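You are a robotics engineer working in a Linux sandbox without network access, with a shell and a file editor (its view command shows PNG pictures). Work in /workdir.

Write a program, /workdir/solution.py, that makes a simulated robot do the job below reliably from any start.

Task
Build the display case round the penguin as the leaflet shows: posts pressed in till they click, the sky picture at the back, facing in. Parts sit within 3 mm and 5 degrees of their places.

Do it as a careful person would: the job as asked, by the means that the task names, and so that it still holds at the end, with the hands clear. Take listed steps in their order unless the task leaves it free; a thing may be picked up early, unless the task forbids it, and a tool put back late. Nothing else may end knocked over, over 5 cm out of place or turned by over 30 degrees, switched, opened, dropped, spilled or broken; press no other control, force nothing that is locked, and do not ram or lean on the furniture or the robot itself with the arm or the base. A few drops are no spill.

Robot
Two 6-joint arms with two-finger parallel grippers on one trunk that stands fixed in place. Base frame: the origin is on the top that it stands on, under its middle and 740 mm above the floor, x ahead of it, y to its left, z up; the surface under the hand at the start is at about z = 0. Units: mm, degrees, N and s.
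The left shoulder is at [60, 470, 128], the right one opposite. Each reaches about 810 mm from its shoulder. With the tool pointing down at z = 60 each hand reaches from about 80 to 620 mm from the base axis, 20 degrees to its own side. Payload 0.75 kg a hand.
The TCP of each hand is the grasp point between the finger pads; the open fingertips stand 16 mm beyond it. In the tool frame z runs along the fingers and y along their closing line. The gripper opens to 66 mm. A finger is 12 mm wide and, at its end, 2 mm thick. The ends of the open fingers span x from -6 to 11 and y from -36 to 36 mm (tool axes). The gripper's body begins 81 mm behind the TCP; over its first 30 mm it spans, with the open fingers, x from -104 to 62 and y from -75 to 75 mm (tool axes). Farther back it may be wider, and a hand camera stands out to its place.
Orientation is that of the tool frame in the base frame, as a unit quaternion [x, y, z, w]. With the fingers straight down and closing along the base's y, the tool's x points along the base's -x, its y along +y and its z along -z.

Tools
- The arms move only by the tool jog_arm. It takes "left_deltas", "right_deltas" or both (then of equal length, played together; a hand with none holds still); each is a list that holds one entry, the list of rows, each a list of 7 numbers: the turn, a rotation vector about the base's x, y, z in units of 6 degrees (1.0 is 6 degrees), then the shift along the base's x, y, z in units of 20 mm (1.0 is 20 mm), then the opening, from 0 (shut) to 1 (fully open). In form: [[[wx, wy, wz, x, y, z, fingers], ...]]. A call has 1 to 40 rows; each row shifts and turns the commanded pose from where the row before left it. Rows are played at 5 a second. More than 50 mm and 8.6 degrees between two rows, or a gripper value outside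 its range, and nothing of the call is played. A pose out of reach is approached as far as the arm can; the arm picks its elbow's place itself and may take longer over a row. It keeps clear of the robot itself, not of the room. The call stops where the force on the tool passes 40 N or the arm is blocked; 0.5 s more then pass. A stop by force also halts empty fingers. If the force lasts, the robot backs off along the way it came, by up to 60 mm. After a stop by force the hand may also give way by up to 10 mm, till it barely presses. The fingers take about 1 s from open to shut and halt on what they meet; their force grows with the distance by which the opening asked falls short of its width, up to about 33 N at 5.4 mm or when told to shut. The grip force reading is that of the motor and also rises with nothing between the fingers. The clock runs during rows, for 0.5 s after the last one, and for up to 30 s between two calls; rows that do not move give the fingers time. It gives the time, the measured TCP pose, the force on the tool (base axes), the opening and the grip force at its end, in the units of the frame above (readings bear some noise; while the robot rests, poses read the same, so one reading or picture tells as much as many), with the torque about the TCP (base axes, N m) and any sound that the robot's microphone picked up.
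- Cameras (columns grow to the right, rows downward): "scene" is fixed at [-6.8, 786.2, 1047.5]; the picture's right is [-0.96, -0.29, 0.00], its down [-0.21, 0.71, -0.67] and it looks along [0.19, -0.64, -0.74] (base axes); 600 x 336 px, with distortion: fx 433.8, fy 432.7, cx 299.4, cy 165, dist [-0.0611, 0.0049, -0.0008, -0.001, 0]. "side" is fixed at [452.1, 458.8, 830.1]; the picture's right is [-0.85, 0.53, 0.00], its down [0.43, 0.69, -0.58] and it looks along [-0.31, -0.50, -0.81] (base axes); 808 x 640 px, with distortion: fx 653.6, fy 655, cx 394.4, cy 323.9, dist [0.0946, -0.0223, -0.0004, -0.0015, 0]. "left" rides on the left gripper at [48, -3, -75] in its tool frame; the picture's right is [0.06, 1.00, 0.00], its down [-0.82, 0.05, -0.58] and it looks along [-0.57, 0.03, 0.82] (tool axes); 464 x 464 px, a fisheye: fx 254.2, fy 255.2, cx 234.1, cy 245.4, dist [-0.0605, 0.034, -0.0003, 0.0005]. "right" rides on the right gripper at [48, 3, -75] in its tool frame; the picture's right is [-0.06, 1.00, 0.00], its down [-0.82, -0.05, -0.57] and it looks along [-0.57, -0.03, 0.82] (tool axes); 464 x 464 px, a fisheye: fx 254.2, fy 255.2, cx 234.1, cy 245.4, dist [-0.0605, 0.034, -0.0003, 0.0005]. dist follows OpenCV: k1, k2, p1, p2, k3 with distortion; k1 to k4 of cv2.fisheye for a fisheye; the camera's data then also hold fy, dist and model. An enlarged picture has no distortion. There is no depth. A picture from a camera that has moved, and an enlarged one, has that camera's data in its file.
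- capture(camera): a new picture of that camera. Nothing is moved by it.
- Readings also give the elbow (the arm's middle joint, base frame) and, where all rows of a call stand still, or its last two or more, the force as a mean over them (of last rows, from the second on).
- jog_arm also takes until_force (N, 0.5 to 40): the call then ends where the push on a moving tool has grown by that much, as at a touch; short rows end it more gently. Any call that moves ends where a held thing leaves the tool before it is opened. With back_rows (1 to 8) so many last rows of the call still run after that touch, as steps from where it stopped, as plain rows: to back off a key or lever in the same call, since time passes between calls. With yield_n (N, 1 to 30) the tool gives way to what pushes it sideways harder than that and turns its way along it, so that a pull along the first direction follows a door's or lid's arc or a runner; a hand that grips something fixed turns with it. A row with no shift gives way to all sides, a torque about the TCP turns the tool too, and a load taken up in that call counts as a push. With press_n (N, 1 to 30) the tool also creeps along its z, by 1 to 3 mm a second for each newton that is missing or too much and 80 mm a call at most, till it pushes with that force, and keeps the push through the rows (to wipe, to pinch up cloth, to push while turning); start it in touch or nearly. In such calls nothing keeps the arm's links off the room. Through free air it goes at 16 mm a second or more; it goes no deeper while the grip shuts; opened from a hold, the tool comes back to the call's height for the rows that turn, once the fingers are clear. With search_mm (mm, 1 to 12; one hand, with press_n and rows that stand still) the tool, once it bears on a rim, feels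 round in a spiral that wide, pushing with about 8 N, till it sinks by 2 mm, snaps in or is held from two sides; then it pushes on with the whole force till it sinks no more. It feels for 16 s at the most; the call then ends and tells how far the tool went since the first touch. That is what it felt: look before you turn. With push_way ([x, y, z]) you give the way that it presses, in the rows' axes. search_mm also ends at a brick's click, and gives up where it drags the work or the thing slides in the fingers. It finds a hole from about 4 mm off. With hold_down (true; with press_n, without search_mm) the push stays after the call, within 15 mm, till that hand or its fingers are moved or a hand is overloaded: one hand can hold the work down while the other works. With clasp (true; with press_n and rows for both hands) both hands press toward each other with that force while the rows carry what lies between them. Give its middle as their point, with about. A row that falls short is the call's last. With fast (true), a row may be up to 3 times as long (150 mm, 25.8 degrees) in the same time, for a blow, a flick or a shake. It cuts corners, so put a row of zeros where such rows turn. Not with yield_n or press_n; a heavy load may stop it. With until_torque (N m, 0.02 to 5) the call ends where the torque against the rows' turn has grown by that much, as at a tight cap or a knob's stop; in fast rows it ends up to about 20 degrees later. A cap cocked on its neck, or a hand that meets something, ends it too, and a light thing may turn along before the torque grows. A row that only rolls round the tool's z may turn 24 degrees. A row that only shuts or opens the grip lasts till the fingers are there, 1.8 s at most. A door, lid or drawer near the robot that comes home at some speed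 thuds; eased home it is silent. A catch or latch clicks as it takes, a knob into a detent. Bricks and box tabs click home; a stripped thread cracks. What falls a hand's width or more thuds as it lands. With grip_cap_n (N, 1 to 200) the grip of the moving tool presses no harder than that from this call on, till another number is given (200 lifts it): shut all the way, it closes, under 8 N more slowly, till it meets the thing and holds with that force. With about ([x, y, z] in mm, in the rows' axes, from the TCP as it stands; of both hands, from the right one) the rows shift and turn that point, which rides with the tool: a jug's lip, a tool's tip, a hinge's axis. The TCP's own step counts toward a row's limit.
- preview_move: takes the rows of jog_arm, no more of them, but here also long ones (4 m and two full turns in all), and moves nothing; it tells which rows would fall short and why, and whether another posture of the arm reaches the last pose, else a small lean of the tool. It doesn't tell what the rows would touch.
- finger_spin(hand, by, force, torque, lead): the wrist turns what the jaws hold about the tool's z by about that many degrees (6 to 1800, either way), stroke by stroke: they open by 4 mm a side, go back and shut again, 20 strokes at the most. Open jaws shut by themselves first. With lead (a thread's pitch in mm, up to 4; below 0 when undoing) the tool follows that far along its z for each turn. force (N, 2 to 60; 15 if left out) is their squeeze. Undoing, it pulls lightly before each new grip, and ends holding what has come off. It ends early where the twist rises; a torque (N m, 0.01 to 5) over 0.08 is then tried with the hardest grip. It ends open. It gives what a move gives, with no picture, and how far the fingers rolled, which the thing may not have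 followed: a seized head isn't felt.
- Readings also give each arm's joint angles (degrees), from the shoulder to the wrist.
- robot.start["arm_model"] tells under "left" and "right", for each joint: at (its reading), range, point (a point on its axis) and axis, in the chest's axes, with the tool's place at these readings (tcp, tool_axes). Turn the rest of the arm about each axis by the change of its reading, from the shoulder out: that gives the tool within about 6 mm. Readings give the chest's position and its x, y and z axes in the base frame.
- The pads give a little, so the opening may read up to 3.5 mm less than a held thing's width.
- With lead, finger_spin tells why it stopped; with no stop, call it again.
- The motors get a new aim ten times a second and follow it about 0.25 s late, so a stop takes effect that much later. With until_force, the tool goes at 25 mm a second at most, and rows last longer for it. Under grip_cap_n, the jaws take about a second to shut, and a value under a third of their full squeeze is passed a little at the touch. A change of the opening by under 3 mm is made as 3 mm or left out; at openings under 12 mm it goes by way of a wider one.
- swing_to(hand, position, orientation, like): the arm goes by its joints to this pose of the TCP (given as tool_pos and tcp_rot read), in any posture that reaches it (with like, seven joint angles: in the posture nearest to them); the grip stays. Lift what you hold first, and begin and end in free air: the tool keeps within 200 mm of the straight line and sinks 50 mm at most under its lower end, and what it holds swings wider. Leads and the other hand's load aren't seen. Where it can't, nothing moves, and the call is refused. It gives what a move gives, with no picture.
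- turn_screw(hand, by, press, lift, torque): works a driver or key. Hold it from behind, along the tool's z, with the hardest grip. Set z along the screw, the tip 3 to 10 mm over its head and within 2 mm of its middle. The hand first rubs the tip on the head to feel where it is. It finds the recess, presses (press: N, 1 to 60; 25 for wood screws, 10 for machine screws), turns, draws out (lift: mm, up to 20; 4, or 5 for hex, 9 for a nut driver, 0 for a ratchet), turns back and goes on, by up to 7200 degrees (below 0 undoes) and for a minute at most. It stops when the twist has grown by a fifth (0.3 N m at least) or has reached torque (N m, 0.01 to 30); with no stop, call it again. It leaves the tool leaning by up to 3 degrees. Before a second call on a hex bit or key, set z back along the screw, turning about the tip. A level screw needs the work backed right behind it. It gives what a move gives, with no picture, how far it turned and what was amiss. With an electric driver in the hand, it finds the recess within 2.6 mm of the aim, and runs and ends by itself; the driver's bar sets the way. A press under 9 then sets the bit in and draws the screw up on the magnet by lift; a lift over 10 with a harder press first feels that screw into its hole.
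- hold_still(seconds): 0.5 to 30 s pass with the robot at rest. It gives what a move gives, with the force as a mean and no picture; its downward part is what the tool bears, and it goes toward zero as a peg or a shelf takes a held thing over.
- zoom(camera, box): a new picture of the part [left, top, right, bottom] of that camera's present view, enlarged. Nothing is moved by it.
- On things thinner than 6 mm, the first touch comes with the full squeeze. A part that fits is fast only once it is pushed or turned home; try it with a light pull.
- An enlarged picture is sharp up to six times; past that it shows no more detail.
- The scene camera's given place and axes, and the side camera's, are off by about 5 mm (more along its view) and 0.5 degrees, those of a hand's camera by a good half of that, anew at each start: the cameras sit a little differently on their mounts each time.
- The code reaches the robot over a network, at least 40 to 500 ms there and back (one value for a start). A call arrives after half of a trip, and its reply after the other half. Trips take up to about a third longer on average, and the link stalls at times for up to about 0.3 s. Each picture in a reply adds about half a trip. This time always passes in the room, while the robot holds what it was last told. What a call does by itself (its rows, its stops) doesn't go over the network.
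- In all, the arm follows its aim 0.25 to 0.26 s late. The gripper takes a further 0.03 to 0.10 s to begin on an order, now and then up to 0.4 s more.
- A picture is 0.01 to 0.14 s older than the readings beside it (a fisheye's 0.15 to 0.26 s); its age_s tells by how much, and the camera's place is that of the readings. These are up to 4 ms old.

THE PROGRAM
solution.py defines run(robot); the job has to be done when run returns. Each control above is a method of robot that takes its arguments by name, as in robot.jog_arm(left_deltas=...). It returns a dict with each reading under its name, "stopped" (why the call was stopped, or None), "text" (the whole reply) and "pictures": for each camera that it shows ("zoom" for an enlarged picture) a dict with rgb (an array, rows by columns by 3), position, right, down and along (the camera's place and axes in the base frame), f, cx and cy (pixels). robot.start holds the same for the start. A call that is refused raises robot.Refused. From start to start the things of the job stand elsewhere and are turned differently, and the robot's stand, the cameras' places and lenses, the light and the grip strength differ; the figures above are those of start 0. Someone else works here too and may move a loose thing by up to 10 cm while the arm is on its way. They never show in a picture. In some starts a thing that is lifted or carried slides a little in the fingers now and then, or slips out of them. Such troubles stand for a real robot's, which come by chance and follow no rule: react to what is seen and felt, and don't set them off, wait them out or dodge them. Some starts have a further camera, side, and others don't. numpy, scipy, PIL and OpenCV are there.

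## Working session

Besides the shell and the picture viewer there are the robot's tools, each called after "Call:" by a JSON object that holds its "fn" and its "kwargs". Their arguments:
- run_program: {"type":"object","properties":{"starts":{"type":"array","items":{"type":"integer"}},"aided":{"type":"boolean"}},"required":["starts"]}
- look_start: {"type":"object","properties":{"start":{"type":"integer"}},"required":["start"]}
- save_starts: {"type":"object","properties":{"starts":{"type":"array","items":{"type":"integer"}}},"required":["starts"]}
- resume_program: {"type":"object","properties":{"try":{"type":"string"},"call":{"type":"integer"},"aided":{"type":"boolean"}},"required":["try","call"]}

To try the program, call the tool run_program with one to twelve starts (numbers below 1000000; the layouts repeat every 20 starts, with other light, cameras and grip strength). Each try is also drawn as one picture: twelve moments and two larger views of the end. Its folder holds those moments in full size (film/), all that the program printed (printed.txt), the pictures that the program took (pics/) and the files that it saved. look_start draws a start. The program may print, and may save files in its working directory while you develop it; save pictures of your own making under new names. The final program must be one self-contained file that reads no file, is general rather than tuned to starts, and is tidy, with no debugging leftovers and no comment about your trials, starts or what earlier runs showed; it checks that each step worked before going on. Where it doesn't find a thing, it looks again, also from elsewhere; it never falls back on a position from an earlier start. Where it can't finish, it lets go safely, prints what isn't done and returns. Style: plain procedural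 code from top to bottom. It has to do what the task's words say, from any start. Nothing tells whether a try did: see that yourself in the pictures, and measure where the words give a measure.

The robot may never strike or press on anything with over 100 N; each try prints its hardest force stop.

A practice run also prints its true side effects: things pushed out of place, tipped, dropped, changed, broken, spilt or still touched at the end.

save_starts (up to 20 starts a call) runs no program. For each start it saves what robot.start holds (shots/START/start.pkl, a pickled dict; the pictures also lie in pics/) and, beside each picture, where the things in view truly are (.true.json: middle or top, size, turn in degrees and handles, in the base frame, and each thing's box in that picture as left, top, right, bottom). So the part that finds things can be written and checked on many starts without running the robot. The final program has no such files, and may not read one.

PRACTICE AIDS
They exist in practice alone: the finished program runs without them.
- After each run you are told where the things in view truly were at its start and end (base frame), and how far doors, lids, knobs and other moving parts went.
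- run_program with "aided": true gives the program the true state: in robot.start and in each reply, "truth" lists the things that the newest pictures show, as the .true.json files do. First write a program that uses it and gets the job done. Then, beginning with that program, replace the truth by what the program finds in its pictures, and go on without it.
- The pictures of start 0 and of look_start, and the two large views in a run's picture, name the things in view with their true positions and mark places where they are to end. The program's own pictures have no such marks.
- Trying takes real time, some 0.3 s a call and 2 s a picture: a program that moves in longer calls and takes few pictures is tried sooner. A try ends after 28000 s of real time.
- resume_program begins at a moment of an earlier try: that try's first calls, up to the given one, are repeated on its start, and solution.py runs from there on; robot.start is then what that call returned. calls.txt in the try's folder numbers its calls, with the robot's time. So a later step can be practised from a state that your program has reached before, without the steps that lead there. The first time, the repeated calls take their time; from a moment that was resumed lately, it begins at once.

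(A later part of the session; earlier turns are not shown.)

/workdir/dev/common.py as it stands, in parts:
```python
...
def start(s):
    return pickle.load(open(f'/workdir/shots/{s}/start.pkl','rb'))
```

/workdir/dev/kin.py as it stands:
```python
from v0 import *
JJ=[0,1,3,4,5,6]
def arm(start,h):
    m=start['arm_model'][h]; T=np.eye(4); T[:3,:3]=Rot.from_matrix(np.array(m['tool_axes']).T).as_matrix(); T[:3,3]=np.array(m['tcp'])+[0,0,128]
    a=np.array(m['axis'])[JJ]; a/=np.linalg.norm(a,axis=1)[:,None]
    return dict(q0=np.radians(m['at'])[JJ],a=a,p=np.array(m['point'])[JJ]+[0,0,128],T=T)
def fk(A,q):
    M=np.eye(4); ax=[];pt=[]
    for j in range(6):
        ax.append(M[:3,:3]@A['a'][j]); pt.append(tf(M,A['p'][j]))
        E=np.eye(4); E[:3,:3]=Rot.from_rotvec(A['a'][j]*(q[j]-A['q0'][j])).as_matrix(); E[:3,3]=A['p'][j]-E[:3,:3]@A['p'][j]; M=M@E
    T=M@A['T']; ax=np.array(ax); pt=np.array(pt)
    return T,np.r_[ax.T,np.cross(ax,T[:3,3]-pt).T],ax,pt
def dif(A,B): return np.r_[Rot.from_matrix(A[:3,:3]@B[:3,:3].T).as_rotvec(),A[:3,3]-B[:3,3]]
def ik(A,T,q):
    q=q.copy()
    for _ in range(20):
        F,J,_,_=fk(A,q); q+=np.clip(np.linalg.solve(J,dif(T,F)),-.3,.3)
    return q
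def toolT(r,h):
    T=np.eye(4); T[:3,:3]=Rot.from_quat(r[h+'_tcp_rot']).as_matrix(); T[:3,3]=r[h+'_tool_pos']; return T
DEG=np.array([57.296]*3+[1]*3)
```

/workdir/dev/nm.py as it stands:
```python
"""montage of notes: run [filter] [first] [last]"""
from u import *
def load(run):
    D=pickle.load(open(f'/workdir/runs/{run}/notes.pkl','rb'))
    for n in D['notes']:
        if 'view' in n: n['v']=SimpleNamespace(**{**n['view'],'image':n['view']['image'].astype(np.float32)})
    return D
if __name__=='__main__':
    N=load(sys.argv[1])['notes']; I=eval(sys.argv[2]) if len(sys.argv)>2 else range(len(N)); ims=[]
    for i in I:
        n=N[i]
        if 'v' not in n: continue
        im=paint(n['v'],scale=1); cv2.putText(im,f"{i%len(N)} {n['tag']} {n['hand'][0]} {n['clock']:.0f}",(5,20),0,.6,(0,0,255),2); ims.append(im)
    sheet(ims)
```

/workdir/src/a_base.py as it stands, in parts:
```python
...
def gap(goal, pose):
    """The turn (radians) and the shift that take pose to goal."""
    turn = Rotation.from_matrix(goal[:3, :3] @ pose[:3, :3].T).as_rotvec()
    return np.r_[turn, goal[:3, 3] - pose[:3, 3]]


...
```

View /workdir/dev/t.png

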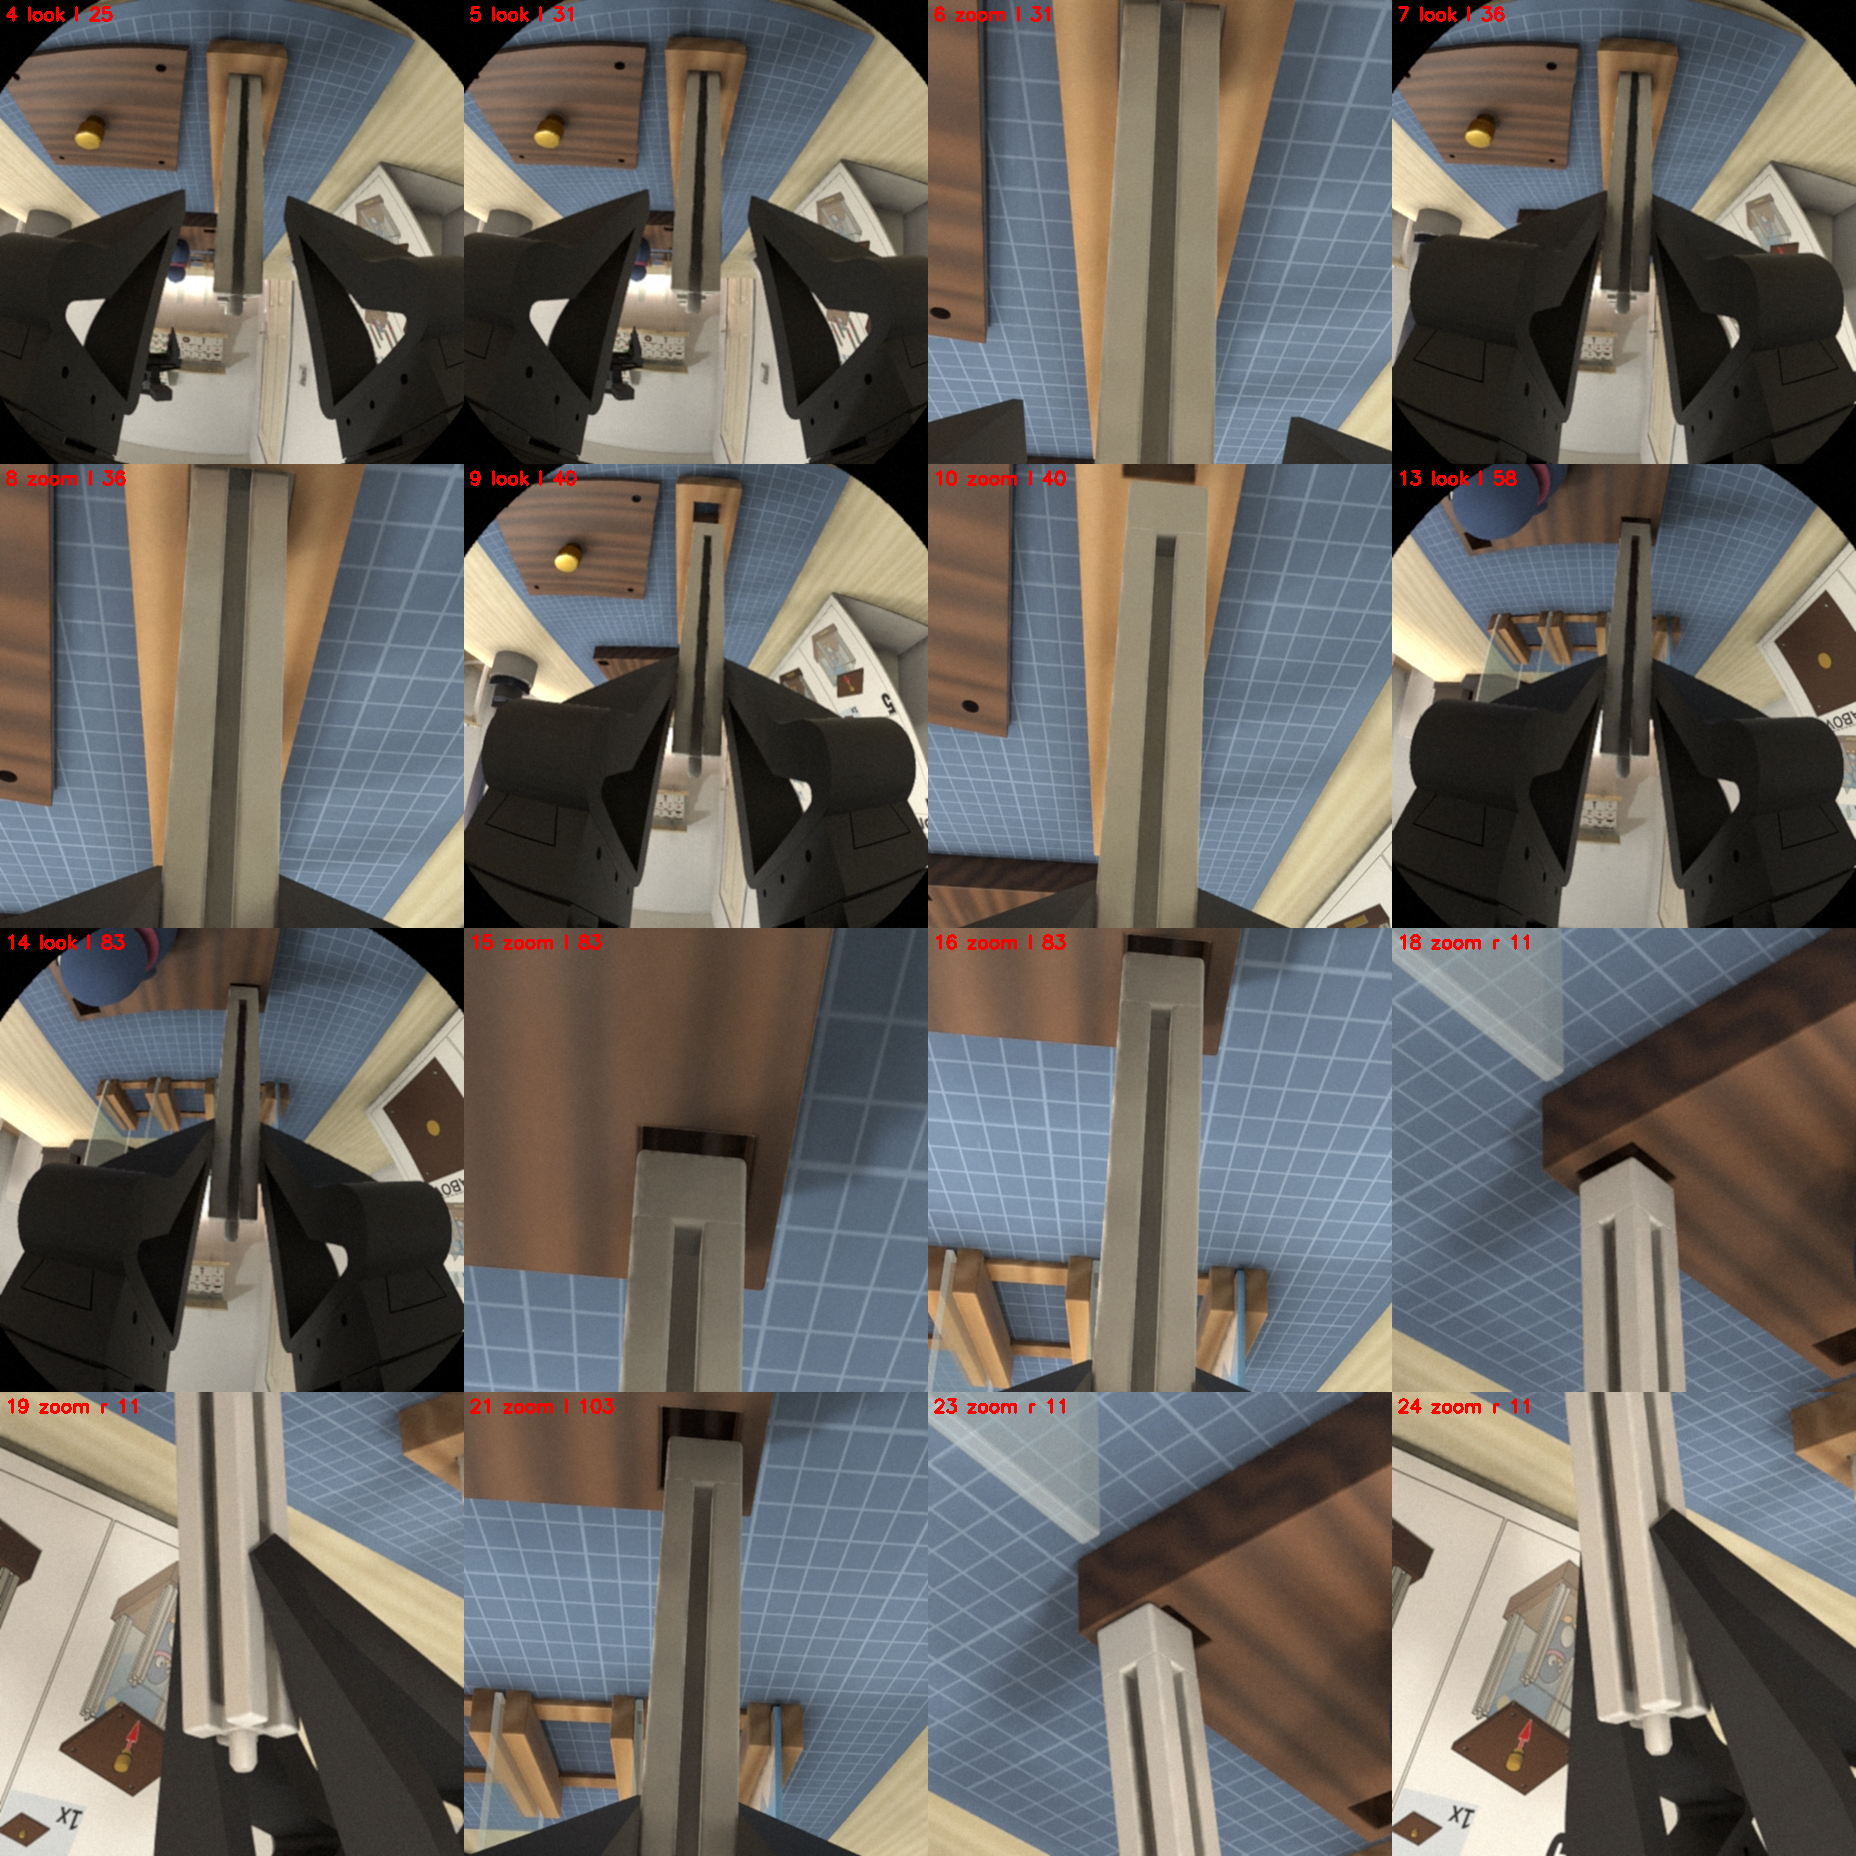

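```bash
cd /workdir/dev; cat > t25.py <<'E'
from kin import *
from scipy.optimize import least_squares
for run in ('010_start4','010_start15'):
  for h in ('left','right'):
    R=[r for r in pickle.load(open(f'/workdir/runs/{run}/rec.pkl','rb')) if r['h']==h and r['tag']]
    A=arm(pickle.load(open(f'/workdir/shots/{run[9:]}/start.pkl','rb')),h)
    c=np.array([r['offs'][-1] for r in R]); t=np.array([r['t'] for r in R]); a=[]; ee=[]
    for r in R:
        q=np.radians(r['ang'])[JJ]; F,J,_,_=fk(A,q); ee.append(dif(r['T'],F)*DEG)
    ee=np.array(ee); J=J*DEG[:,None]/57.296; W=np.diag(1/np.array([.05]*3+[.05]*3)**2)
    d=np.linalg.solve(J.T@W@J+np.eye(6)/.03**2,J.T@W@(ee-ee.mean(0)).T).T
    a=np.array([np.array(r['ang'])[JJ]-np.degrees(r['q']) for r in R])+d
    print(run,h,'resid',(ee-ee.mean(0)-d@J.T).std(0).round(3))
    one=np.array([len(r['offs'])==1 for r in R])[1:]
    u=(c[1:]-a[:-1])[one]; v=(np.diff(a,axis=0)/np.diff(t)[:,None])[one]
    for j in range(6):
        s=least_squares(lambda x:x[0]*(u[:,j]-u[:,j].mean())+x[1]-v[:,j],[.1,0],loss='cauchy',f_scale=.015)
        mid=u[:,j].mean()-s.x[1]/s.x[0]; slip=np.abs(s.fun)>(.05 if j==0 else .09)
        print('  ',j,'tau %.1f'%(1/s.x[0]),'mid %.2f'%mid,'range',np.array([u[:,j].min(),u[:,j].max()])-mid,'slips',np.c_[u[slip,j]-mid,v[slip,j]].round(2).tolist()[:7])
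E
python3 t25.py
```

```text
010_start4 left resid [0.05 0.04 0.04 0.01 0.02 0.01]
   0 tau 39.4 mid 0.42 range [-0.31  0.25] slips [[-0.24, -0.06], [-0.31, -0.17], [0.25, 0.1]]
   1 tau 41.7 mid -0.46 range [-0.78  0.99] slips [[0.38, 0.12], [0.9, 0.13], [0.67, 0.14]]
   2 tau 17.5 mid -0.39 range [-0.69  0.99] slips [[0.85, 0.14], [0.22, 0.11], [0.22, 0.18], [0.47, 0.21], [0.37, 0.12], [0.56, 0.18], [0.5, 0.28]]
   3 tau 198.6 mid -1.50 range [-0.04  0.74] slips [[0.72, 0.23], [0.51, 0.14], [0.43, 0.12], [0.58, 0.21], [0.35, 0.1]]
   4 tau 282.6 mid -0.09 range [-0.69  0.09] slips [[-0.67, -0.2], [-0.5, -0.11], [-0.37, -0.11], [-0.27, 0.14], [-0.4, -0.15], [-0.17, -0.14], [-0.18, -0.11]]
   5 tau 70.8 mid 1.05 range [-0.62  0.25] slips [[-0.51, -0.11], [-0.41, -0.11], [-0.3, -0.1], [-0.21, -0.1], [-0.3, -0.11], [-0.26, -0.14], [-0.3, -0.11]]
010_start4 right resid [0.05 0.05 0.04 0.01 0.02 0.01]
   0 tau 48.3 mid 0.07 range [-0.23  0.41] slips [[-0.23, -0.18], [0.22, 0.09], [0.26, 0.06], [0.26, 0.12]]
   1 tau 47.0 mid -1.42 range [-0.78  0.73] slips [[0.67, 0.21]]
   2 tau 27.1 mid 1.73 range [-0.68  0.83] slips [[0.77, 0.22], [0.52, 0.23], [0.26, 0.21], [0.06, 0.35], [-0.25, 0.2], [-0.43, 0.13], [-0.53, 0.11]]
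   3 tau 65.3 mid -1.01 range [-0.09  0.17] slips []
   4 tau 138.9 mid -1.62 range [-0.85  0.34] slips [[-0.82, -0.23], [-0.58, -0.22], [-0.35, -0.12], [-0.25, -0.27], [0.02, -0.16], [0.16, -0.14], [-0.21, -0.29]]
   5 tau 212.1 mid -0.38 range [-0.22  0.38] slips [[0.16, -0.13], [-0.17, -0.13], [-0.18, -0.13], [-0.2, -0.13], [-0.19, -0.1], [0.3, 0.11], [0.38, 0.2]]
010_start15 left resid [0.05 0.04 0.04 0.01 0.02 0.01]
   0 tau 29.6 mid 0.32 range [-0.26  0.2 ] slips [[-0.18, -0.06], [-0.16, -0.1], [0.2, 0.11], [-0.16, -0.13], [0.16, 0.1]]
   1 tau 39.2 mid -0.51 range [-0.82  0.84] slips [[0.45, 0.29], [0.67, 0.12], [0.6, 0.13]]
   2 tau 25.2 mid -0.20 range [-0.71  1.14] slips [[0.96, 0.5], [0.56, 0.25], [0.2, 0.23], [0.16, 0.37], [-0.33, -0.11], [-0.14, -0.11], [0.5, 0.32]]
   3 tau 300.3 mid -1.29 range [-0.04  0.42] slips [[0.4, 0.12], [0.22, 0.18], [0.08, 0.11], [0.34, 0.11], [0.31, 0.1], [0.32, 0.12]]
   4 tau -103.5 mid -0.95 range [-0.39  0.59] slips [[-0.39, -0.14], [-0.33, -0.09], [-0.21, -0.26], [-0.01, -0.35], [0.3, -0.1], [0.38, 0.41], [0.02, -0.24]]
   5 tau 177.3 mid 0.90 range [-0.49  0.24] slips [[-0.48, -0.13], [-0.4, -0.14], [-0.29, -0.12], [-0.18, -0.13], [-0.08, -0.12], [0.02, -0.09], [-0.37, -0.11]]
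010_start15 right resid [0.05 0.04 0.05 0.01 0.02 0.01]
   0 tau 41.4 mid 0.22 range [-0.27  0.4 ] slips [[0.38, 0.06], [-0.19, -0.06], [-0.18, -0.11], [-0.27, -0.08], [0.24, 0.14], [0.19, 0.17], [0.18, 0.06]]
   1 tau 65.1 mid -1.36 range [-0.47  1.21] slips [[0.97, 0.13], [0.73, 0.17]]
   2 tau 75.9 mid 1.40 range [-0.91  0.74] slips [[0.32, 0.44], [-0.02, 0.35], [-0.31, 0.33], [-0.57, -0.16], [-0.25, 0.17], [0.1, 0.49], [-0.19, 0.25]]
   3 tau 115.5 mid -1.14 range [-0.04  0.23] slips [[0.19, 0.11]]
   4 tau -131.5 mid -1.90 range [-0.11  0.99] slips [[-0.11, -0.25], [0.15, -0.37], [0.46, -0.42], [0.8, 0.3], [0.64, -0.17], [0.64, -0.18], [0.74, 0.12]]
   5 tau 100.5 mid 0.24 range [-0.36  0.27] slips [[-0.05, -0.09], [0.04, 0.1], [-0.36, -0.2], [-0.19, -0.17], [-0.15, -0.11], [-0.21, -0.12], [-0.15, -0.12]]
```

```bash
cd /workdir/dev; cat > t26.py <<'E'
from kin import *
for run,h in (('010_start15','right'),):
    R=[r for r in pickle.load(open(f'/workdir/runs/{run}/rec.pkl','rb')) if r['h']==h and r['tag']]
    for r in R[:52:]:
        a=np.array(r['ang'])[JJ]-np.degrees(r['q'])
        print(r['tag'].ljust(3),r['t'],r['offs'][-1][[1,2,4]],a.round(1),r['T'][:3,3],r['F'])
E
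python3 t26.py; python3 - <<'E'
import sys; sys.path.insert(0,'/workdir/dev')
from nm import *
N=load('011_start15')['notes']
for i in (14,20):
    n=N[i]; print(gap(n['v'].pose,n['v'].given)*DEG)
E
```

```text
sh  163.5 [0.04 0.   0.  ] [-0.6  1.3 -1.7  1.2  2.  -0.2] [328.3  -0.9 234.4] [3.0, 2.9, 2.2]
sh  164.2 [0.08 0.   0.  ] [-0.6  1.3 -1.4  1.2  1.8 -0.2] [328.3  -1.  232.7] [2.1, 4.3, 2.2]
sh  165.0 [0.12 0.   0.  ] [-0.6  1.3 -1.4  1.2  1.8 -0.2] [328.2  -1.  232.6] [2.6, 3.3, 3.1]
sh  165.8 [0.16 0.   0.  ] [-0.6  1.3 -1.4  1.2  1.8 -0.2] [328.2  -1.  232.6] [-0.7, -3.1, -2.7]
sh  166.6 [0.2 0.  0. ] [-0.6  1.3 -1.4  1.2  1.8 -0.3] [328.2  -0.9 232.7] [1.9, 1.6, 2.0]
sh  167.4 [0.24 0.   0.  ] [-0.6  1.3 -1.4  1.2  1.7 -0.3] [328.1  -0.9 232.7] [0.7, 1.0, 0.7]
sh  168.2 [0.28 0.   0.  ] [-0.5  1.3 -1.4  1.2  1.7 -0.3] [327.8  -0.7 232.7] [-2.1, -2.1, -0.6]
sh  168.9 [0.32 0.   0.  ] [-0.5  1.3 -1.4  1.2  1.8 -0.3] [327.8  -0.7 232.7] [-2.1, -1.8, -1.6]
sh  169.7 [0.36 0.   0.  ] [-0.5  1.3 -1.4  1.2  1.7 -0.3] [327.8  -0.6 232.8] [0.1, -0.6, -0.1]
sh  170.5 [0.4 0.  0. ] [-0.5  1.3 -1.4  1.2  1.7 -0.3] [327.8  -0.6 232.7] [0.0, 0.1, 0.8]
sh  171.3 [0.44 0.   0.  ] [-0.5  1.3 -1.1  1.2  1.4 -0.3] [328.   -0.3 231.3] [1.9, 3.2, 1.3]
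sh  172.1 [0.48 0.   0.  ] [-0.5  1.3 -1.1  1.2  1.4 -0.3] [328.   -0.3 231.2] [1.0, 0.8, 0.9]
sh  172.9 [0.52 0.   0.  ] [-0.5  1.3 -1.1  1.2  1.4 -0.3] [327.7  -0.1 231.2] [1.0, -0.1, 1.0]
sh  173.7 [0.56 0.   0.  ] [-0.5  1.3 -1.1  1.2  1.4 -0.3] [327.6  -0.  231.1] [1.0, 1.2, 0.4]
sh  174.5 [0.6 0.  0. ] [-0.5  1.3 -0.8  1.2  1.1 -0.3] [328.1   0.3 229.9] [1.9, 2.0, 1.6]
sh  175.2 [0.64 0.   0.  ] [-0.5  1.3 -0.9  1.2  1.3 -0.2] [327.8  -0.  230.3] [-2.2, -4.0, -1.3]
sh5 176.8 [0.84 0.   0.  ] [-0.5  1.3 -1.4  1.1  1.8 -0.1] [327.3  -0.6 231.8] [0.1, -0.6, 0.9]
sh5 178.4 [1.04 0.   0.  ] [-0.5  1.4 -1.3  1.1  1.5 -0.1] [328.1   0.4 230.9] [0.0, -0.2, 2.0]
sh5 180.0 [1.24 0.   0.  ] [-0.3  1.4 -0.9  1.1  1.1 -0.1] [327.3   1.4 229. ] [0.5, 0.9, 1.6]
sh5 181.6 [1.44 0.   0.  ] [-0.3  1.5 -0.6  1.1  0.9 -0.1] [327.3   1.4 226.3] [-2.7, -2.4, -0.3]
sh5 183.2 [1.64 0.   0.  ] [-0.3  1.8 -0.4  1.1  0.7 -0.1] [327.6   2.1 222.6] [0.8, 1.1, 1.9]
sh5 184.8 [1.84 0.   0.  ] [-0.3  2.  -0.4  1.1  0.8  0. ] [326.9   2.1 221. ] [-2.7, -4.4, -1.7]
z   185.5 [ 1.82  0.08 -0.07] [-0.3  2.  -0.4  1.1  0.8  0. ] [326.9   2.2 220.9] [-3.3, -3.7, -1.1]
z   186.3 [ 1.81  0.17 -0.13] [-0.3  2.  -0.4  1.1  0.8  0. ] [327.    2.2 220.9] [-2.7, -3.4, -0.9]
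z   187.1 [ 1.79  0.25 -0.2 ] [-0.3  2.  -0.4  1.1  0.8  0. ] [327.    2.3 220.8] [-1.2, -1.6, -0.2]
z   187.9 [ 1.78  0.33 -0.27] [-0.3  2.  -0.4  1.1  0.8  0. ] [327.    2.3 220.7] [-1.3, -2.7, -0.6]
z   188.7 [ 1.76  0.42 -0.33] [-0.3  2.1 -0.4  1.1  0.8  0. ] [327.    2.4 220.5] [-0.6, -1.8, 0.1]
z   189.4 [ 1.75  0.5  -0.4 ] [-0.3  2.1 -0.4  1.1  0.8  0. ] [327.1   2.5 220.4] [-1.1, -2.0, 0.7]
z   190.2 [ 1.73  0.59 -0.47] [-0.3  2.1 -0.4  1.1  0.6  0. ] [327.3   2.8 220.2] [0.3, 0.9, 1.6]
z   191.0 [ 1.72  0.67 -0.54] [-0.3  2.1 -0.4  1.1  0.6  0. ] [327.3   2.8 220. ] [0.1, 0.2, 1.1]
z   191.9 [ 1.7   0.75 -0.6 ] [-0.3  2.2 -0.2  1.1  0.5 -0.2] [327.6   3.1 218.1] [-2.2, -4.7, -2.2]
z   192.7 [ 1.68  0.84 -0.67] [-0.3  2.3 -0.2  1.1  0.6 -0.3] [327.4   3.  217.4] [-0.3, -1.4, 0.0]
z   193.5 [ 1.67  0.92 -0.74] [-0.3  2.3 -0.2  1.1  0.6 -0.3] [327.4   3.  217.2] [-0.5, -1.8, -0.5]
z   194.2 [ 1.65  1.   -0.8 ] [-0.3  2.3 -0.2  1.1  0.6 -0.3] [327.4   3.  217.1] [-0.6, -2.4, 1.0]
z   195.0 [ 1.64  1.09 -0.87] [-0.3  2.3 -0.2  1.1  0.6 -0.3] [327.4   3.  216.9] [-2.6, -4.1, -0.5]
z   195.8 [ 1.62  1.17 -0.94] [-0.3  2.3 -0.2  1.1  0.6 -0.3] [327.4   3.1 216.9] [-2.9, -3.7, -1.5]
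z   196.6 [ 1.61  1.26 -1.  ] [-0.3  2.3  0.1  1.1  0.3 -0.3] [327.2   2.9 214.7] [1.4, 1.1, 2.1]
z   197.4 [ 1.59  1.34 -1.07] [-0.2  2.3  0.2  1.1  0.3 -0.3] [327.2   2.8 214.4] [2.1, 2.3, 2.4]
z   198.2 [ 1.58  1.42 -1.14] [-0.2  2.3  0.4  1.1  0.2 -0.4] [327.2   2.7 213.1] [2.4, 2.6, 2.2]
z   198.9 [ 1.56  1.51 -1.2 ] [-0.2  2.3  0.4  1.1  0.2 -0.4] [327.2   2.7 212.9] [1.9, 1.2, 1.2]
z   199.7 [ 1.54  1.59 -1.27] [-0.2  2.3  0.4  1.1  0.2 -0.4] [327.1   2.7 212.8] [1.0, 2.8, 2.1]
z   200.5 [ 1.53  1.67 -1.34] [-0.2  2.3  0.7  1.1  0.1 -0.4] [327.2   2.3 211.9] [2.0, 2.8, 1.6]
z5  202.1 [ 1.45  2.09 -1.67] [-0.2  2.3  0.7  1.1 -0.1 -0.5] [327.3   2.6 211.6] [0.7, 1.3, 1.2]
z5  203.7 [ 1.37  2.51 -2.01] [-0.2  2.3  0.9  1.1 -0.4 -0.5] [327.7   3.1 210.6] [1.3, 2.3, 1.5]
z5  205.2 [ 1.3   2.93 -2.34] [-0.2  2.4  1.4  1.1 -0.7 -0.6] [327.3   3.  207.6] [1.3, 1.2, 0.9]
z5  206.8 [ 1.22  3.35 -2.68] [-0.2  2.4  1.5  1.1 -0.9 -0.6] [327.5   3.2 207.5] [1.3, 1.3, 0.8]
z5  208.4 [ 1.14  3.77 -3.01] [-0.2  2.4  1.9  1.1 -1.3 -0.7] [327.6   3.7 205.2] [1.9, 2.7, 1.7]
z5  210.0 [ 1.06  4.18 -3.35] [-0.2  2.4  2.6  1.1 -1.7 -0.8] [327.4   3.1 201.5] [1.4, 3.3, 2.1]
z5  211.6 [ 0.99  4.6  -3.68] [-0.2  2.3  2.7  1.1 -1.9 -0.9] [327.7   3.3 200.6] [2.2, 2.5, 1.8]
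z5  213.2 [ 0.91  5.02 -4.01] [-0.2  2.3  3.1  1.1 -2.1 -0.9] [327.5   3.4 199.1] [2.9, 2.6, 1.5]
x   213.9 [ 0.94  4.97 -3.99] [-0.2  2.3  3.1  1.1 -2.2 -0.9] [327.5   3.4 199. ] [2.3, 4.0, 1.2]
x   214.7 [ 0.97  4.92 -3.97] [-0.2  2.3  3.1  1.1 -2.2 -0.9] [327.5   3.5 199. ] [2.1, 1.9, 1.6]
[  -0.48   -1.27   -0.38 -277.25   -1.41   -0.5 ]
[  -0.24   -1.31   -0.2  -276.89   -1.35   -0.32]
```

```bash
cd /workdir; ls; ls src dev runs; wc -l src/*; cat src/a_base.py
```

```text
dev
pics
runs
shots
solution.py
src
start0
dev:
common.py
e10.py
e9.py
kin.py
lib0.py
m_left.png
m_right.png
m_scene.png
m_side.png
mont.py
nm.py
poses006.pkl
poses007.pkl
poses6.pkl
t.png
t1.py
t10.py
t11.py
t12.py
t13.py
t14.py
t15.py
t16.py
t17.py
t18.py
t19.py
t2.py
t20.py
t21.py
t22.py
t23.py
t24.py
t25.py
t26.py
t3.py
t4.py
t5.py
t6.py
t7.py
t9.py
u.py
v0.py
v1.py
v2.py

runs:
002_start4
003_start4
004_start4
005_start4
006_start4
007_start15
008_start15
008_start4
008_start7
009_start1
009_start15
009_start4
009_start7
010_start15
010_start4
011_start15
011_start4

src:
a_base.py
b_arm.py
x1.py
z_debug.py
  322 src/a_base.py
  182 src/b_arm.py
   74 src/x1.py
   25 src/z_debug.py
  603 total
from types import SimpleNamespace

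import cv2
import numpy as np
from scipy.ndimage import gaussian_filter1d
from scipy.spatial.transform import Rotation

# The kit, in mm, in the work board's frame: origin on the table under the plinth's middle,
# x toward the case's back, z up. A box is (x0, y0, z0, x1, y1, z1).
BOARD = (-130, -340, 0, 170, 340, 9)
PLINTH = (-66, -66, 9, 66, 66, 31)
PENGUIN = (-28, -32, 31, 26, 32, 98)
POST_RACK = (60, 103, 9, 100, 312, 25)
RACKED_POSTS = [(80, y) for y in (290, 235, 180, 125)]
RACKED_PANES = [(x, -215) for x in (95, 35, -25, -85)]
RAILS = [(x - 12, y - 45, 9, x + 12, y + 45, 31) for x, y in RACKED_PANES]
CROSS_BARS = [(-85, y - 6, 9, 95, y + 6, 13) for y in (-249, -181)]
SOCKETS = [(52, -52), (-52, -52), (-52, 52), (52, 52)]


class Trouble(Exception):
    """A step did not work."""


# ---------------------------------------------------------------- frames

def frame(at=(0, 0, 0), turn=(0, 0, 0)):
    """A 4 x 4 pose from a place and a rotation vector in radians."""
    pose = np.eye(4)
    pose[:3, :3] = cv2.Rodrigues(np.array(turn, float))[0]
    pose[:3, 3] = at
    return pose


def shift(x=0, y=0, z=0):
    return frame((x, y, z))


def spin(x=0, y=0, z=0):
    return frame(turn=np.radians([x, y, z]))


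def inverse(pose):
    back = np.eye(4)
    back[:3, :3] = pose[:3, :3].T
    back[:3, 3] = -pose[:3, :3].T @ pose[:3, 3]
    return back


def apply(pose, points):
    return np.asarray(points, float) @ pose[:3, :3].T + pose[:3, 3]


def gap(goal, pose):
    """The turn (radians) and the shift that take pose to goal."""
    turn = Rotation.from_matrix(goal[:3, :3] @ pose[:3, :3].T).as_rotvec()
    return np.r_[turn, goal[:3, 3] - pose[:3, 3]]


def aim(at, heading, tilt):
    """A tool pose whose fingers lean by tilt from straight down toward the heading."""
    return shift(*at) @ spin(z=heading) @ spin(y=180 - tilt)


def yaw_of(pose):
    return np.degrees(np.arctan2(pose[1, 0], pose[0, 0]))


def lean_of(pose):
    return np.degrees(np.arccos(min(1, pose[2, 2])))


# ---------------------------------------------------------------- pictures

def project(view, points):
    """Pixels of points given in the camera's axes."""
    if view.dist is None:
        scale = 1 / np.maximum(points[..., 2], 1e-3)
    else:
        radius = np.hypot(points[..., 0], points[..., 1]) + 1e-9
        angle = np.arctan2(radius, points[..., 2])
        scale = angle * np.polyval([*view.dist[::-1], 1], angle ** 2) / radius
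    return points[..., :2] * scale[..., None] * view.focal + view.centre


def pixels_of(view, points):
    return project(view, apply(inverse(view.pose), points))


def make_view(picture):
    pose = shift(*picture["position"])
    axes = np.c_[picture["right"], picture["down"], picture["along"]]
    pose[:3, :3] = Rotation.from_matrix(axes).as_matrix()
    return SimpleNamespace(
        image=np.asarray(picture["rgb"], np.float32), pose=pose, given=pose,
        focal=np.array([picture["f"], picture.get("fy", picture["f"])]),
        centre=np.array([picture["cx"], picture["cy"]]) - 0.5,
        dist=picture["dist"] if picture.get("model") == "fisheye" else None, black=40)


def sample(image, pixels):
    rows = pixels.reshape(len(pixels), -1, 2).astype(np.float32)
    parts = [cv2.remap(image, rows[i:i + 30000], None, cv2.INTER_LINEAR)
             for i in range(0, len(rows), 30000)]
    return np.concatenate(parts).reshape(pixels.shape[:-1] + image.shape[2:])


def blueness(rgb):
    return (rgb[..., 2] - rgb[..., 0]) / (rgb[..., 2] + rgb[..., 0] + 10)


# ---------------------------------------------------------------- fitting edge models
# A model is a list of (kind, edges). Each edge piece is three vectors: its middle, half of its
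# length, and the way across it from the thing to its surroundings.

def edge(start, end, outward, step):
    start, end = np.array(start, float), np.array(end, float)
    count = max(1, round(np.linalg.norm(end - start) / step))
    middles = start + (np.arange(count)[:, None] + 0.5) / count * (end - start)
    return np.stack(np.broadcast_arrays(middles, (end - start) * 0.4 / count, np.array(outward, float)), 1)


def rim(x0, y0, x1, y1, z, step):
    return np.concatenate([edge((x0, y0, z), (x1, y0, z), (0, -1, 0), step),
                           edge((x0, y1, z), (x1, y1, z), (0, 1, 0), step),
                           edge((x0, y0, z), (x0, y1, z), (-1, 0, 0), step),
                           edge((x1, y0, z), (x1, y1, z), (1, 0, 0), step)])


def outline(box, eye, step, radius=0.0):
    """The edges that bound a box with rounded edges as seen from eye."""
    corners = np.array(box, float).reshape(2, 3)
    pieces = [np.zeros((0, 3, 3))]
    for along in range(3):
        i, j = (along + 1) % 3, (along + 2) % 3
        for side_i, side_j in ((-1, -1), (-1, 1), (1, -1), (1, 1)):
            start = corners[0].copy()
            start[i], start[j] = corners[int(side_i > 0), i], corners[int(side_j > 0), j]
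            sight = eye - start
            if (sight[i] * side_i > 0) == (sight[j] * side_j > 0):
                continue
            outward = np.zeros(3)
            outward[i], outward[j] = side_i * abs(sight[j]), side_j * abs(sight[i])
            outward /= np.linalg.norm(outward)
            start[[i, j]] -= radius * np.array([side_i, side_j])
            start += radius * outward
            end = start.copy()
            end[along] = corners[1, along]
            pieces.append(edge(start, end, outward, step))
    return np.concatenate(pieces)


def hidden(points, eye, boxes, margin=0.0):
    """Which points have one of the boxes between them and the eye."""
    boxes = np.array(boxes, float)
    sight = eye - points
    sight = np.where(np.abs(sight) < 1e-6, 1e-6, sight)
    low = (boxes[:, None, :3] - margin - points) / sight
    high = (boxes[:, None, 3:] + margin - points) / sight
    enter, leave = np.minimum(low, high).max(2), np.maximum(low, high).min(2)
    return ((leave > np.maximum(enter, 0)) & (enter < 1)).any(0)


def match(view, pose, kind, edges, reach):
    """Looks across each edge piece for its like in the picture, up to reach mm away.

    Gives the pieces' places, how their pixels move with them, the offsets found in pixels
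    (nan for none), the pixels per mm and which pieces could have been seen.
    """
    to_camera = inverse(view.pose) @ pose
    points = apply(to_camera, edges[:, 0])
    pixels = project(view, points)
    inside = ((points[:, 2] > 0.3 * np.linalg.norm(points, axis=1)) & (pixels > 3).all(1)
              & (pixels < np.array(view.image.shape[1::-1]) - 4).all(1))
    if not inside.any():
        return None
    edges, points, pixels = edges[inside], points[inside], pixels[inside]
    slope = np.stack([project(view, points + 0.01 * axis) - pixels for axis in to_camera[:3, :3].T], 2) * 100
    along = np.einsum("nij,nj->ni", slope, edges[:, 1])
    across = along[:, ::-1] * [-1, 1] / (np.linalg.norm(along, axis=1)[:, None] + 1e-9)
    scale = np.einsum("ni,nij,nj->n", across, slope, edges[:, 2])
    across, scale = across * np.sign(scale)[:, None], np.abs(scale)
    pitch = scale * reach / 12 if kind == "grid" else np.maximum(scale * reach / 12, 0.25)
    steps = np.arange(-16.0, 17)
    probes = (pixels[:, None, None] + (pitch[:, None] * steps)[:, :, None, None] * across[:, None, None]
              + np.linspace(-1, 1, 7)[:, None] * along[:, None, None])
    profile = sample(view.image, probes).mean(2)
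    level = profile.mean((1, 2))[:, None] + 10
    lit = cv2.erode(profile.max(2), np.ones((1, 9))) > view.black
    seen = lit[:, 16]
    if kind == "grid":
        seen = seen & (blueness(profile)[:, 6:-6].min(1) > 0.03) & (scale > 0.55)
        bend = gaussian_filter1d(profile[..., :2].mean(2), 2.2, axis=1, order=2, mode="nearest")
        strength, need = -12 * bend / level * seen[:, None], 0.008
    else:
        rise = 5 * gaussian_filter1d(profile, 2, axis=1, order=1, mode="nearest") / level[..., None]
        strength, need = {"on blue": (rise[..., 2] - rise[..., 0], 0.06),
                          "dark": (rise.mean(2), 0.06),
                          "light": (-rise.mean(2), 0.04),
                          "any": (np.linalg.norm(rise, axis=2), 0.03)}[kind]
    before, here, after = strength[:, :-2], strength[:, 1:-1], strength[:, 2:]
    peak = (here > before) & (here >= after) & (here > need) & lit[:, 1:-1]
    best = np.where(peak, here * np.exp(-0.5 * (steps[1:-1] / 9) ** 2), 0).argmax(1)
    before, here, after = (part[np.arange(len(best)), best] for part in (before, here, after))
    offset = (steps[best + 1] + 0.5 * (before - after) / (before - 2 * here + after - 1e-12)) * pitch
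    offset[~peak.any(1)] = np.nan
    response = np.einsum("ni,nij->nj", across, slope) @ pose[:3, :3].T
    return apply(pose, edges[:, 0]), response, offset, scale, seen, np.c_[pixels, across]


def fit(pose, views, model, pivot, spread, reaches, prior=None):
    """Moves a model from pose till its edges lie on those in the views.

    spread tells how far it may be from the prior: three turns about the pivot in degrees and
    three shifts in mm. The result tells for edges and grid lines how many were found in place
    and what share that is, and how sure the pose is.
    """
    prior = pose if prior is None else prior
    units = np.repeat([np.degrees(1), 1], 3)
    firmness = np.diag((units / spread) ** 2)
    for reach in reaches:
        found = [(kind, match(view, pose, kind, edges, min(reach, 4.5) if kind == "grid" else reach), view)
                 for view in views for kind, edges in model(apply(inverse(pose), view.pose[:3, 3]), reach)]
        found = [entry for entry in found if entry[1] is not None]
        if not found:
            return SimpleNamespace(pose=pose, edges=0, edge_share=0, lines=0, line_share=0, doubt=np.array(spread), found=[])
        points, response, offset, scale, seen = (np.concatenate([entry[1][k] for entry in found]) for k in range(5))
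        grid = np.concatenate([np.full(len(entry[1][0]), entry[0] == "grid") for entry in found])
        hit = ~np.isnan(offset)
        jacobian = np.c_[np.cross(points - pivot, response), response][hit]
        noise = np.hypot(np.where(grid, 0.2, 0.45), np.where(grid, 0.12, 0.15) * scale)[hit]
        moved = gap(pose @ inverse(prior) @ shift(*pivot), shift(*pivot))
        step = np.zeros(6)
        for slack in (0.5, 0.3, 0.18, 0.1, 0.06, 0.06):
            width = np.hypot(noise, slack * reach * scale[hit])
            weight = (1 + ((offset[hit] - jacobian @ step) / width / 2) ** 2) ** -2 / width ** 2
            normal = jacobian.T @ (jacobian * weight[:, None]) + firmness
            step = np.linalg.solve(normal, jacobian.T @ (weight * offset[hit]) - firmness @ moved)
        pose = frame(pivot + step[3:], step[:3]) @ shift(*-np.asarray(pivot)) @ pose
    good = hit.copy()
    good[hit] = np.abs(offset[hit] - jacobian @ step) < 2.5 * noise
    return SimpleNamespace(
        pose=pose, doubt=np.sqrt(np.diag(np.linalg.inv(normal))) * units, found=found,
        edges=(good & ~grid).sum(), edge_share=(good & ~grid).sum() / max(1, (seen & ~grid).sum()),
        lines=(good & grid).sum(), line_share=(good & grid).sum() / max(1, (seen & grid).sum()))


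# ---------------------------------------------------------------- the board and the fingers

GRID = np.concatenate([edge((x, -330, 9), (x, 330, 9), (1, 0, 0), 10) for x in range(-120, 161, 10)]
                      + [edge((-120, y, 9), (160, y, 9), (0, 1, 0), 10) for y in range(-330, 331, 10)])
GRID[:, 1] *= 0.75
WOOD = [PLINTH, POST_RACK, *RAILS]


def board_model(eye, reach):
    solid = WOOD + CROSS_BARS + [PENGUIN]
    edges = np.concatenate([rim(*BOARD[:2], *BOARD[3:], 8) * [[1], [1], [-1]]]
                           + [outline(box, eye, 8, 0.6) for box in WOOD])
    model = [("on blue", edges[~hidden(edges[:, 0] + 1.5 * edges[:, 2], eye, solid)])]
    if reach < 5:
        model.append(("grid", GRID[~hidden(GRID[:, 0], eye, solid, 2)]))
    return model


def board_guesses(view, span, count):
    """The likeliest poses of the board, judged by where the picture is blue and where not."""
    blue = np.clip((blueness(view.image) - 0.04) / 0.08, -1, 1) * (view.image.max(2) > 50)
    blue = cv2.GaussianBlur(blue.astype(np.float32), (0, 0), 1)
    eye = view.pose[:3, 3]
    edges = board_model(eye, 10)[0][1][::2]
    points = np.concatenate([edges[:, 0] + way * edges[:, 2] for way in (-9, -4, 4, 9)])
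    weights = np.repeat([-1, -1, 1, 1], len(edges)) / np.linalg.norm(points - eye, axis=1)
    steps = np.linspace(-span, span, 2 * round(span / 6) + 1)
    shifts = np.stack(np.meshgrid(steps, steps, [-10, 0, 10]), -1).reshape(-1, 3)
    guesses = []
    for yaw in (-8, -4, 0, 4, 8):
        turned = shift(*eye) @ spin(z=yaw) @ shift(*-eye)
        scores = np.concatenate([sample(blue, pixels_of(view, apply(turned, points) + part[:, None])) @ weights
                                 for part in np.array_split(shifts, len(shifts) // 500 + 1)])
        for _ in range(2):
            best = shifts[scores.argmax()]
            guesses.append((scores.max(), shift(*best) @ turned))
            scores[np.linalg.norm((shifts - best)[:, :2], axis=1) < 14] = -np.inf
    return [pose for _, pose in sorted(guesses, key=lambda guess: -guess[0])[:count]]


def board_found(result, share):
    return result.lines >= 100 and result.line_share > 0.45 and result.edges >= 30 and result.edge_share > share


def find_board(view, span):
    """Where the board is in the frame that the view's pose is given in; None if it isn't seen."""
    eye = view.pose[:3, 3]
    spread = (4, 4, 4, 10, 10, 10)
    results = []
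    if span == 0:
        for reaches in ((7, 5, 4, 2), (20, 14, 8, 5, 4, 3, 2)):
            results.append(fit(np.eye(4), [view], board_model, eye, spread, reaches))
            if board_found(results[-1], 0.7):
                return results[-1]
    for guess in board_guesses(view, max(span, 42), 4):
        results.append(fit(guess, [view], board_model, eye, spread, (20, 14, 8, 5, 4, 3, 2)))
    result = max(results, key=lambda each: each.edges * each.edge_share * each.line_share)
    return result if board_found(result, 0.55) else None


def finger_model(width):
    """The outline of the finger ends in the tool's frame."""
    pieces = []
    for side in (1, -1):
        mirror = np.array([1, side, 1])
        for start, end, outward in FINGER:
            pieces.append(edge((np.array(start) + [0, width / 2, 0]) * mirror,
                               (np.array(end) + [0, width / 2, 0]) * mirror, outward * mirror, 3))
    edges = np.concatenate(pieces)
    return lambda eye, reach: [("dark", edges)]


FINGER = [((9.6, -1.6, 13.9), (11.7, 15.3, -9.5), (0.7, 0, 0.7)),
          ((-3.5, 0.25, 14), (-20.7, 5.1, -34.5), (0, -1, 0)),
          ((6, 0, 16.4), (-1, 0, 16.4), (0, -1, 0))]
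```

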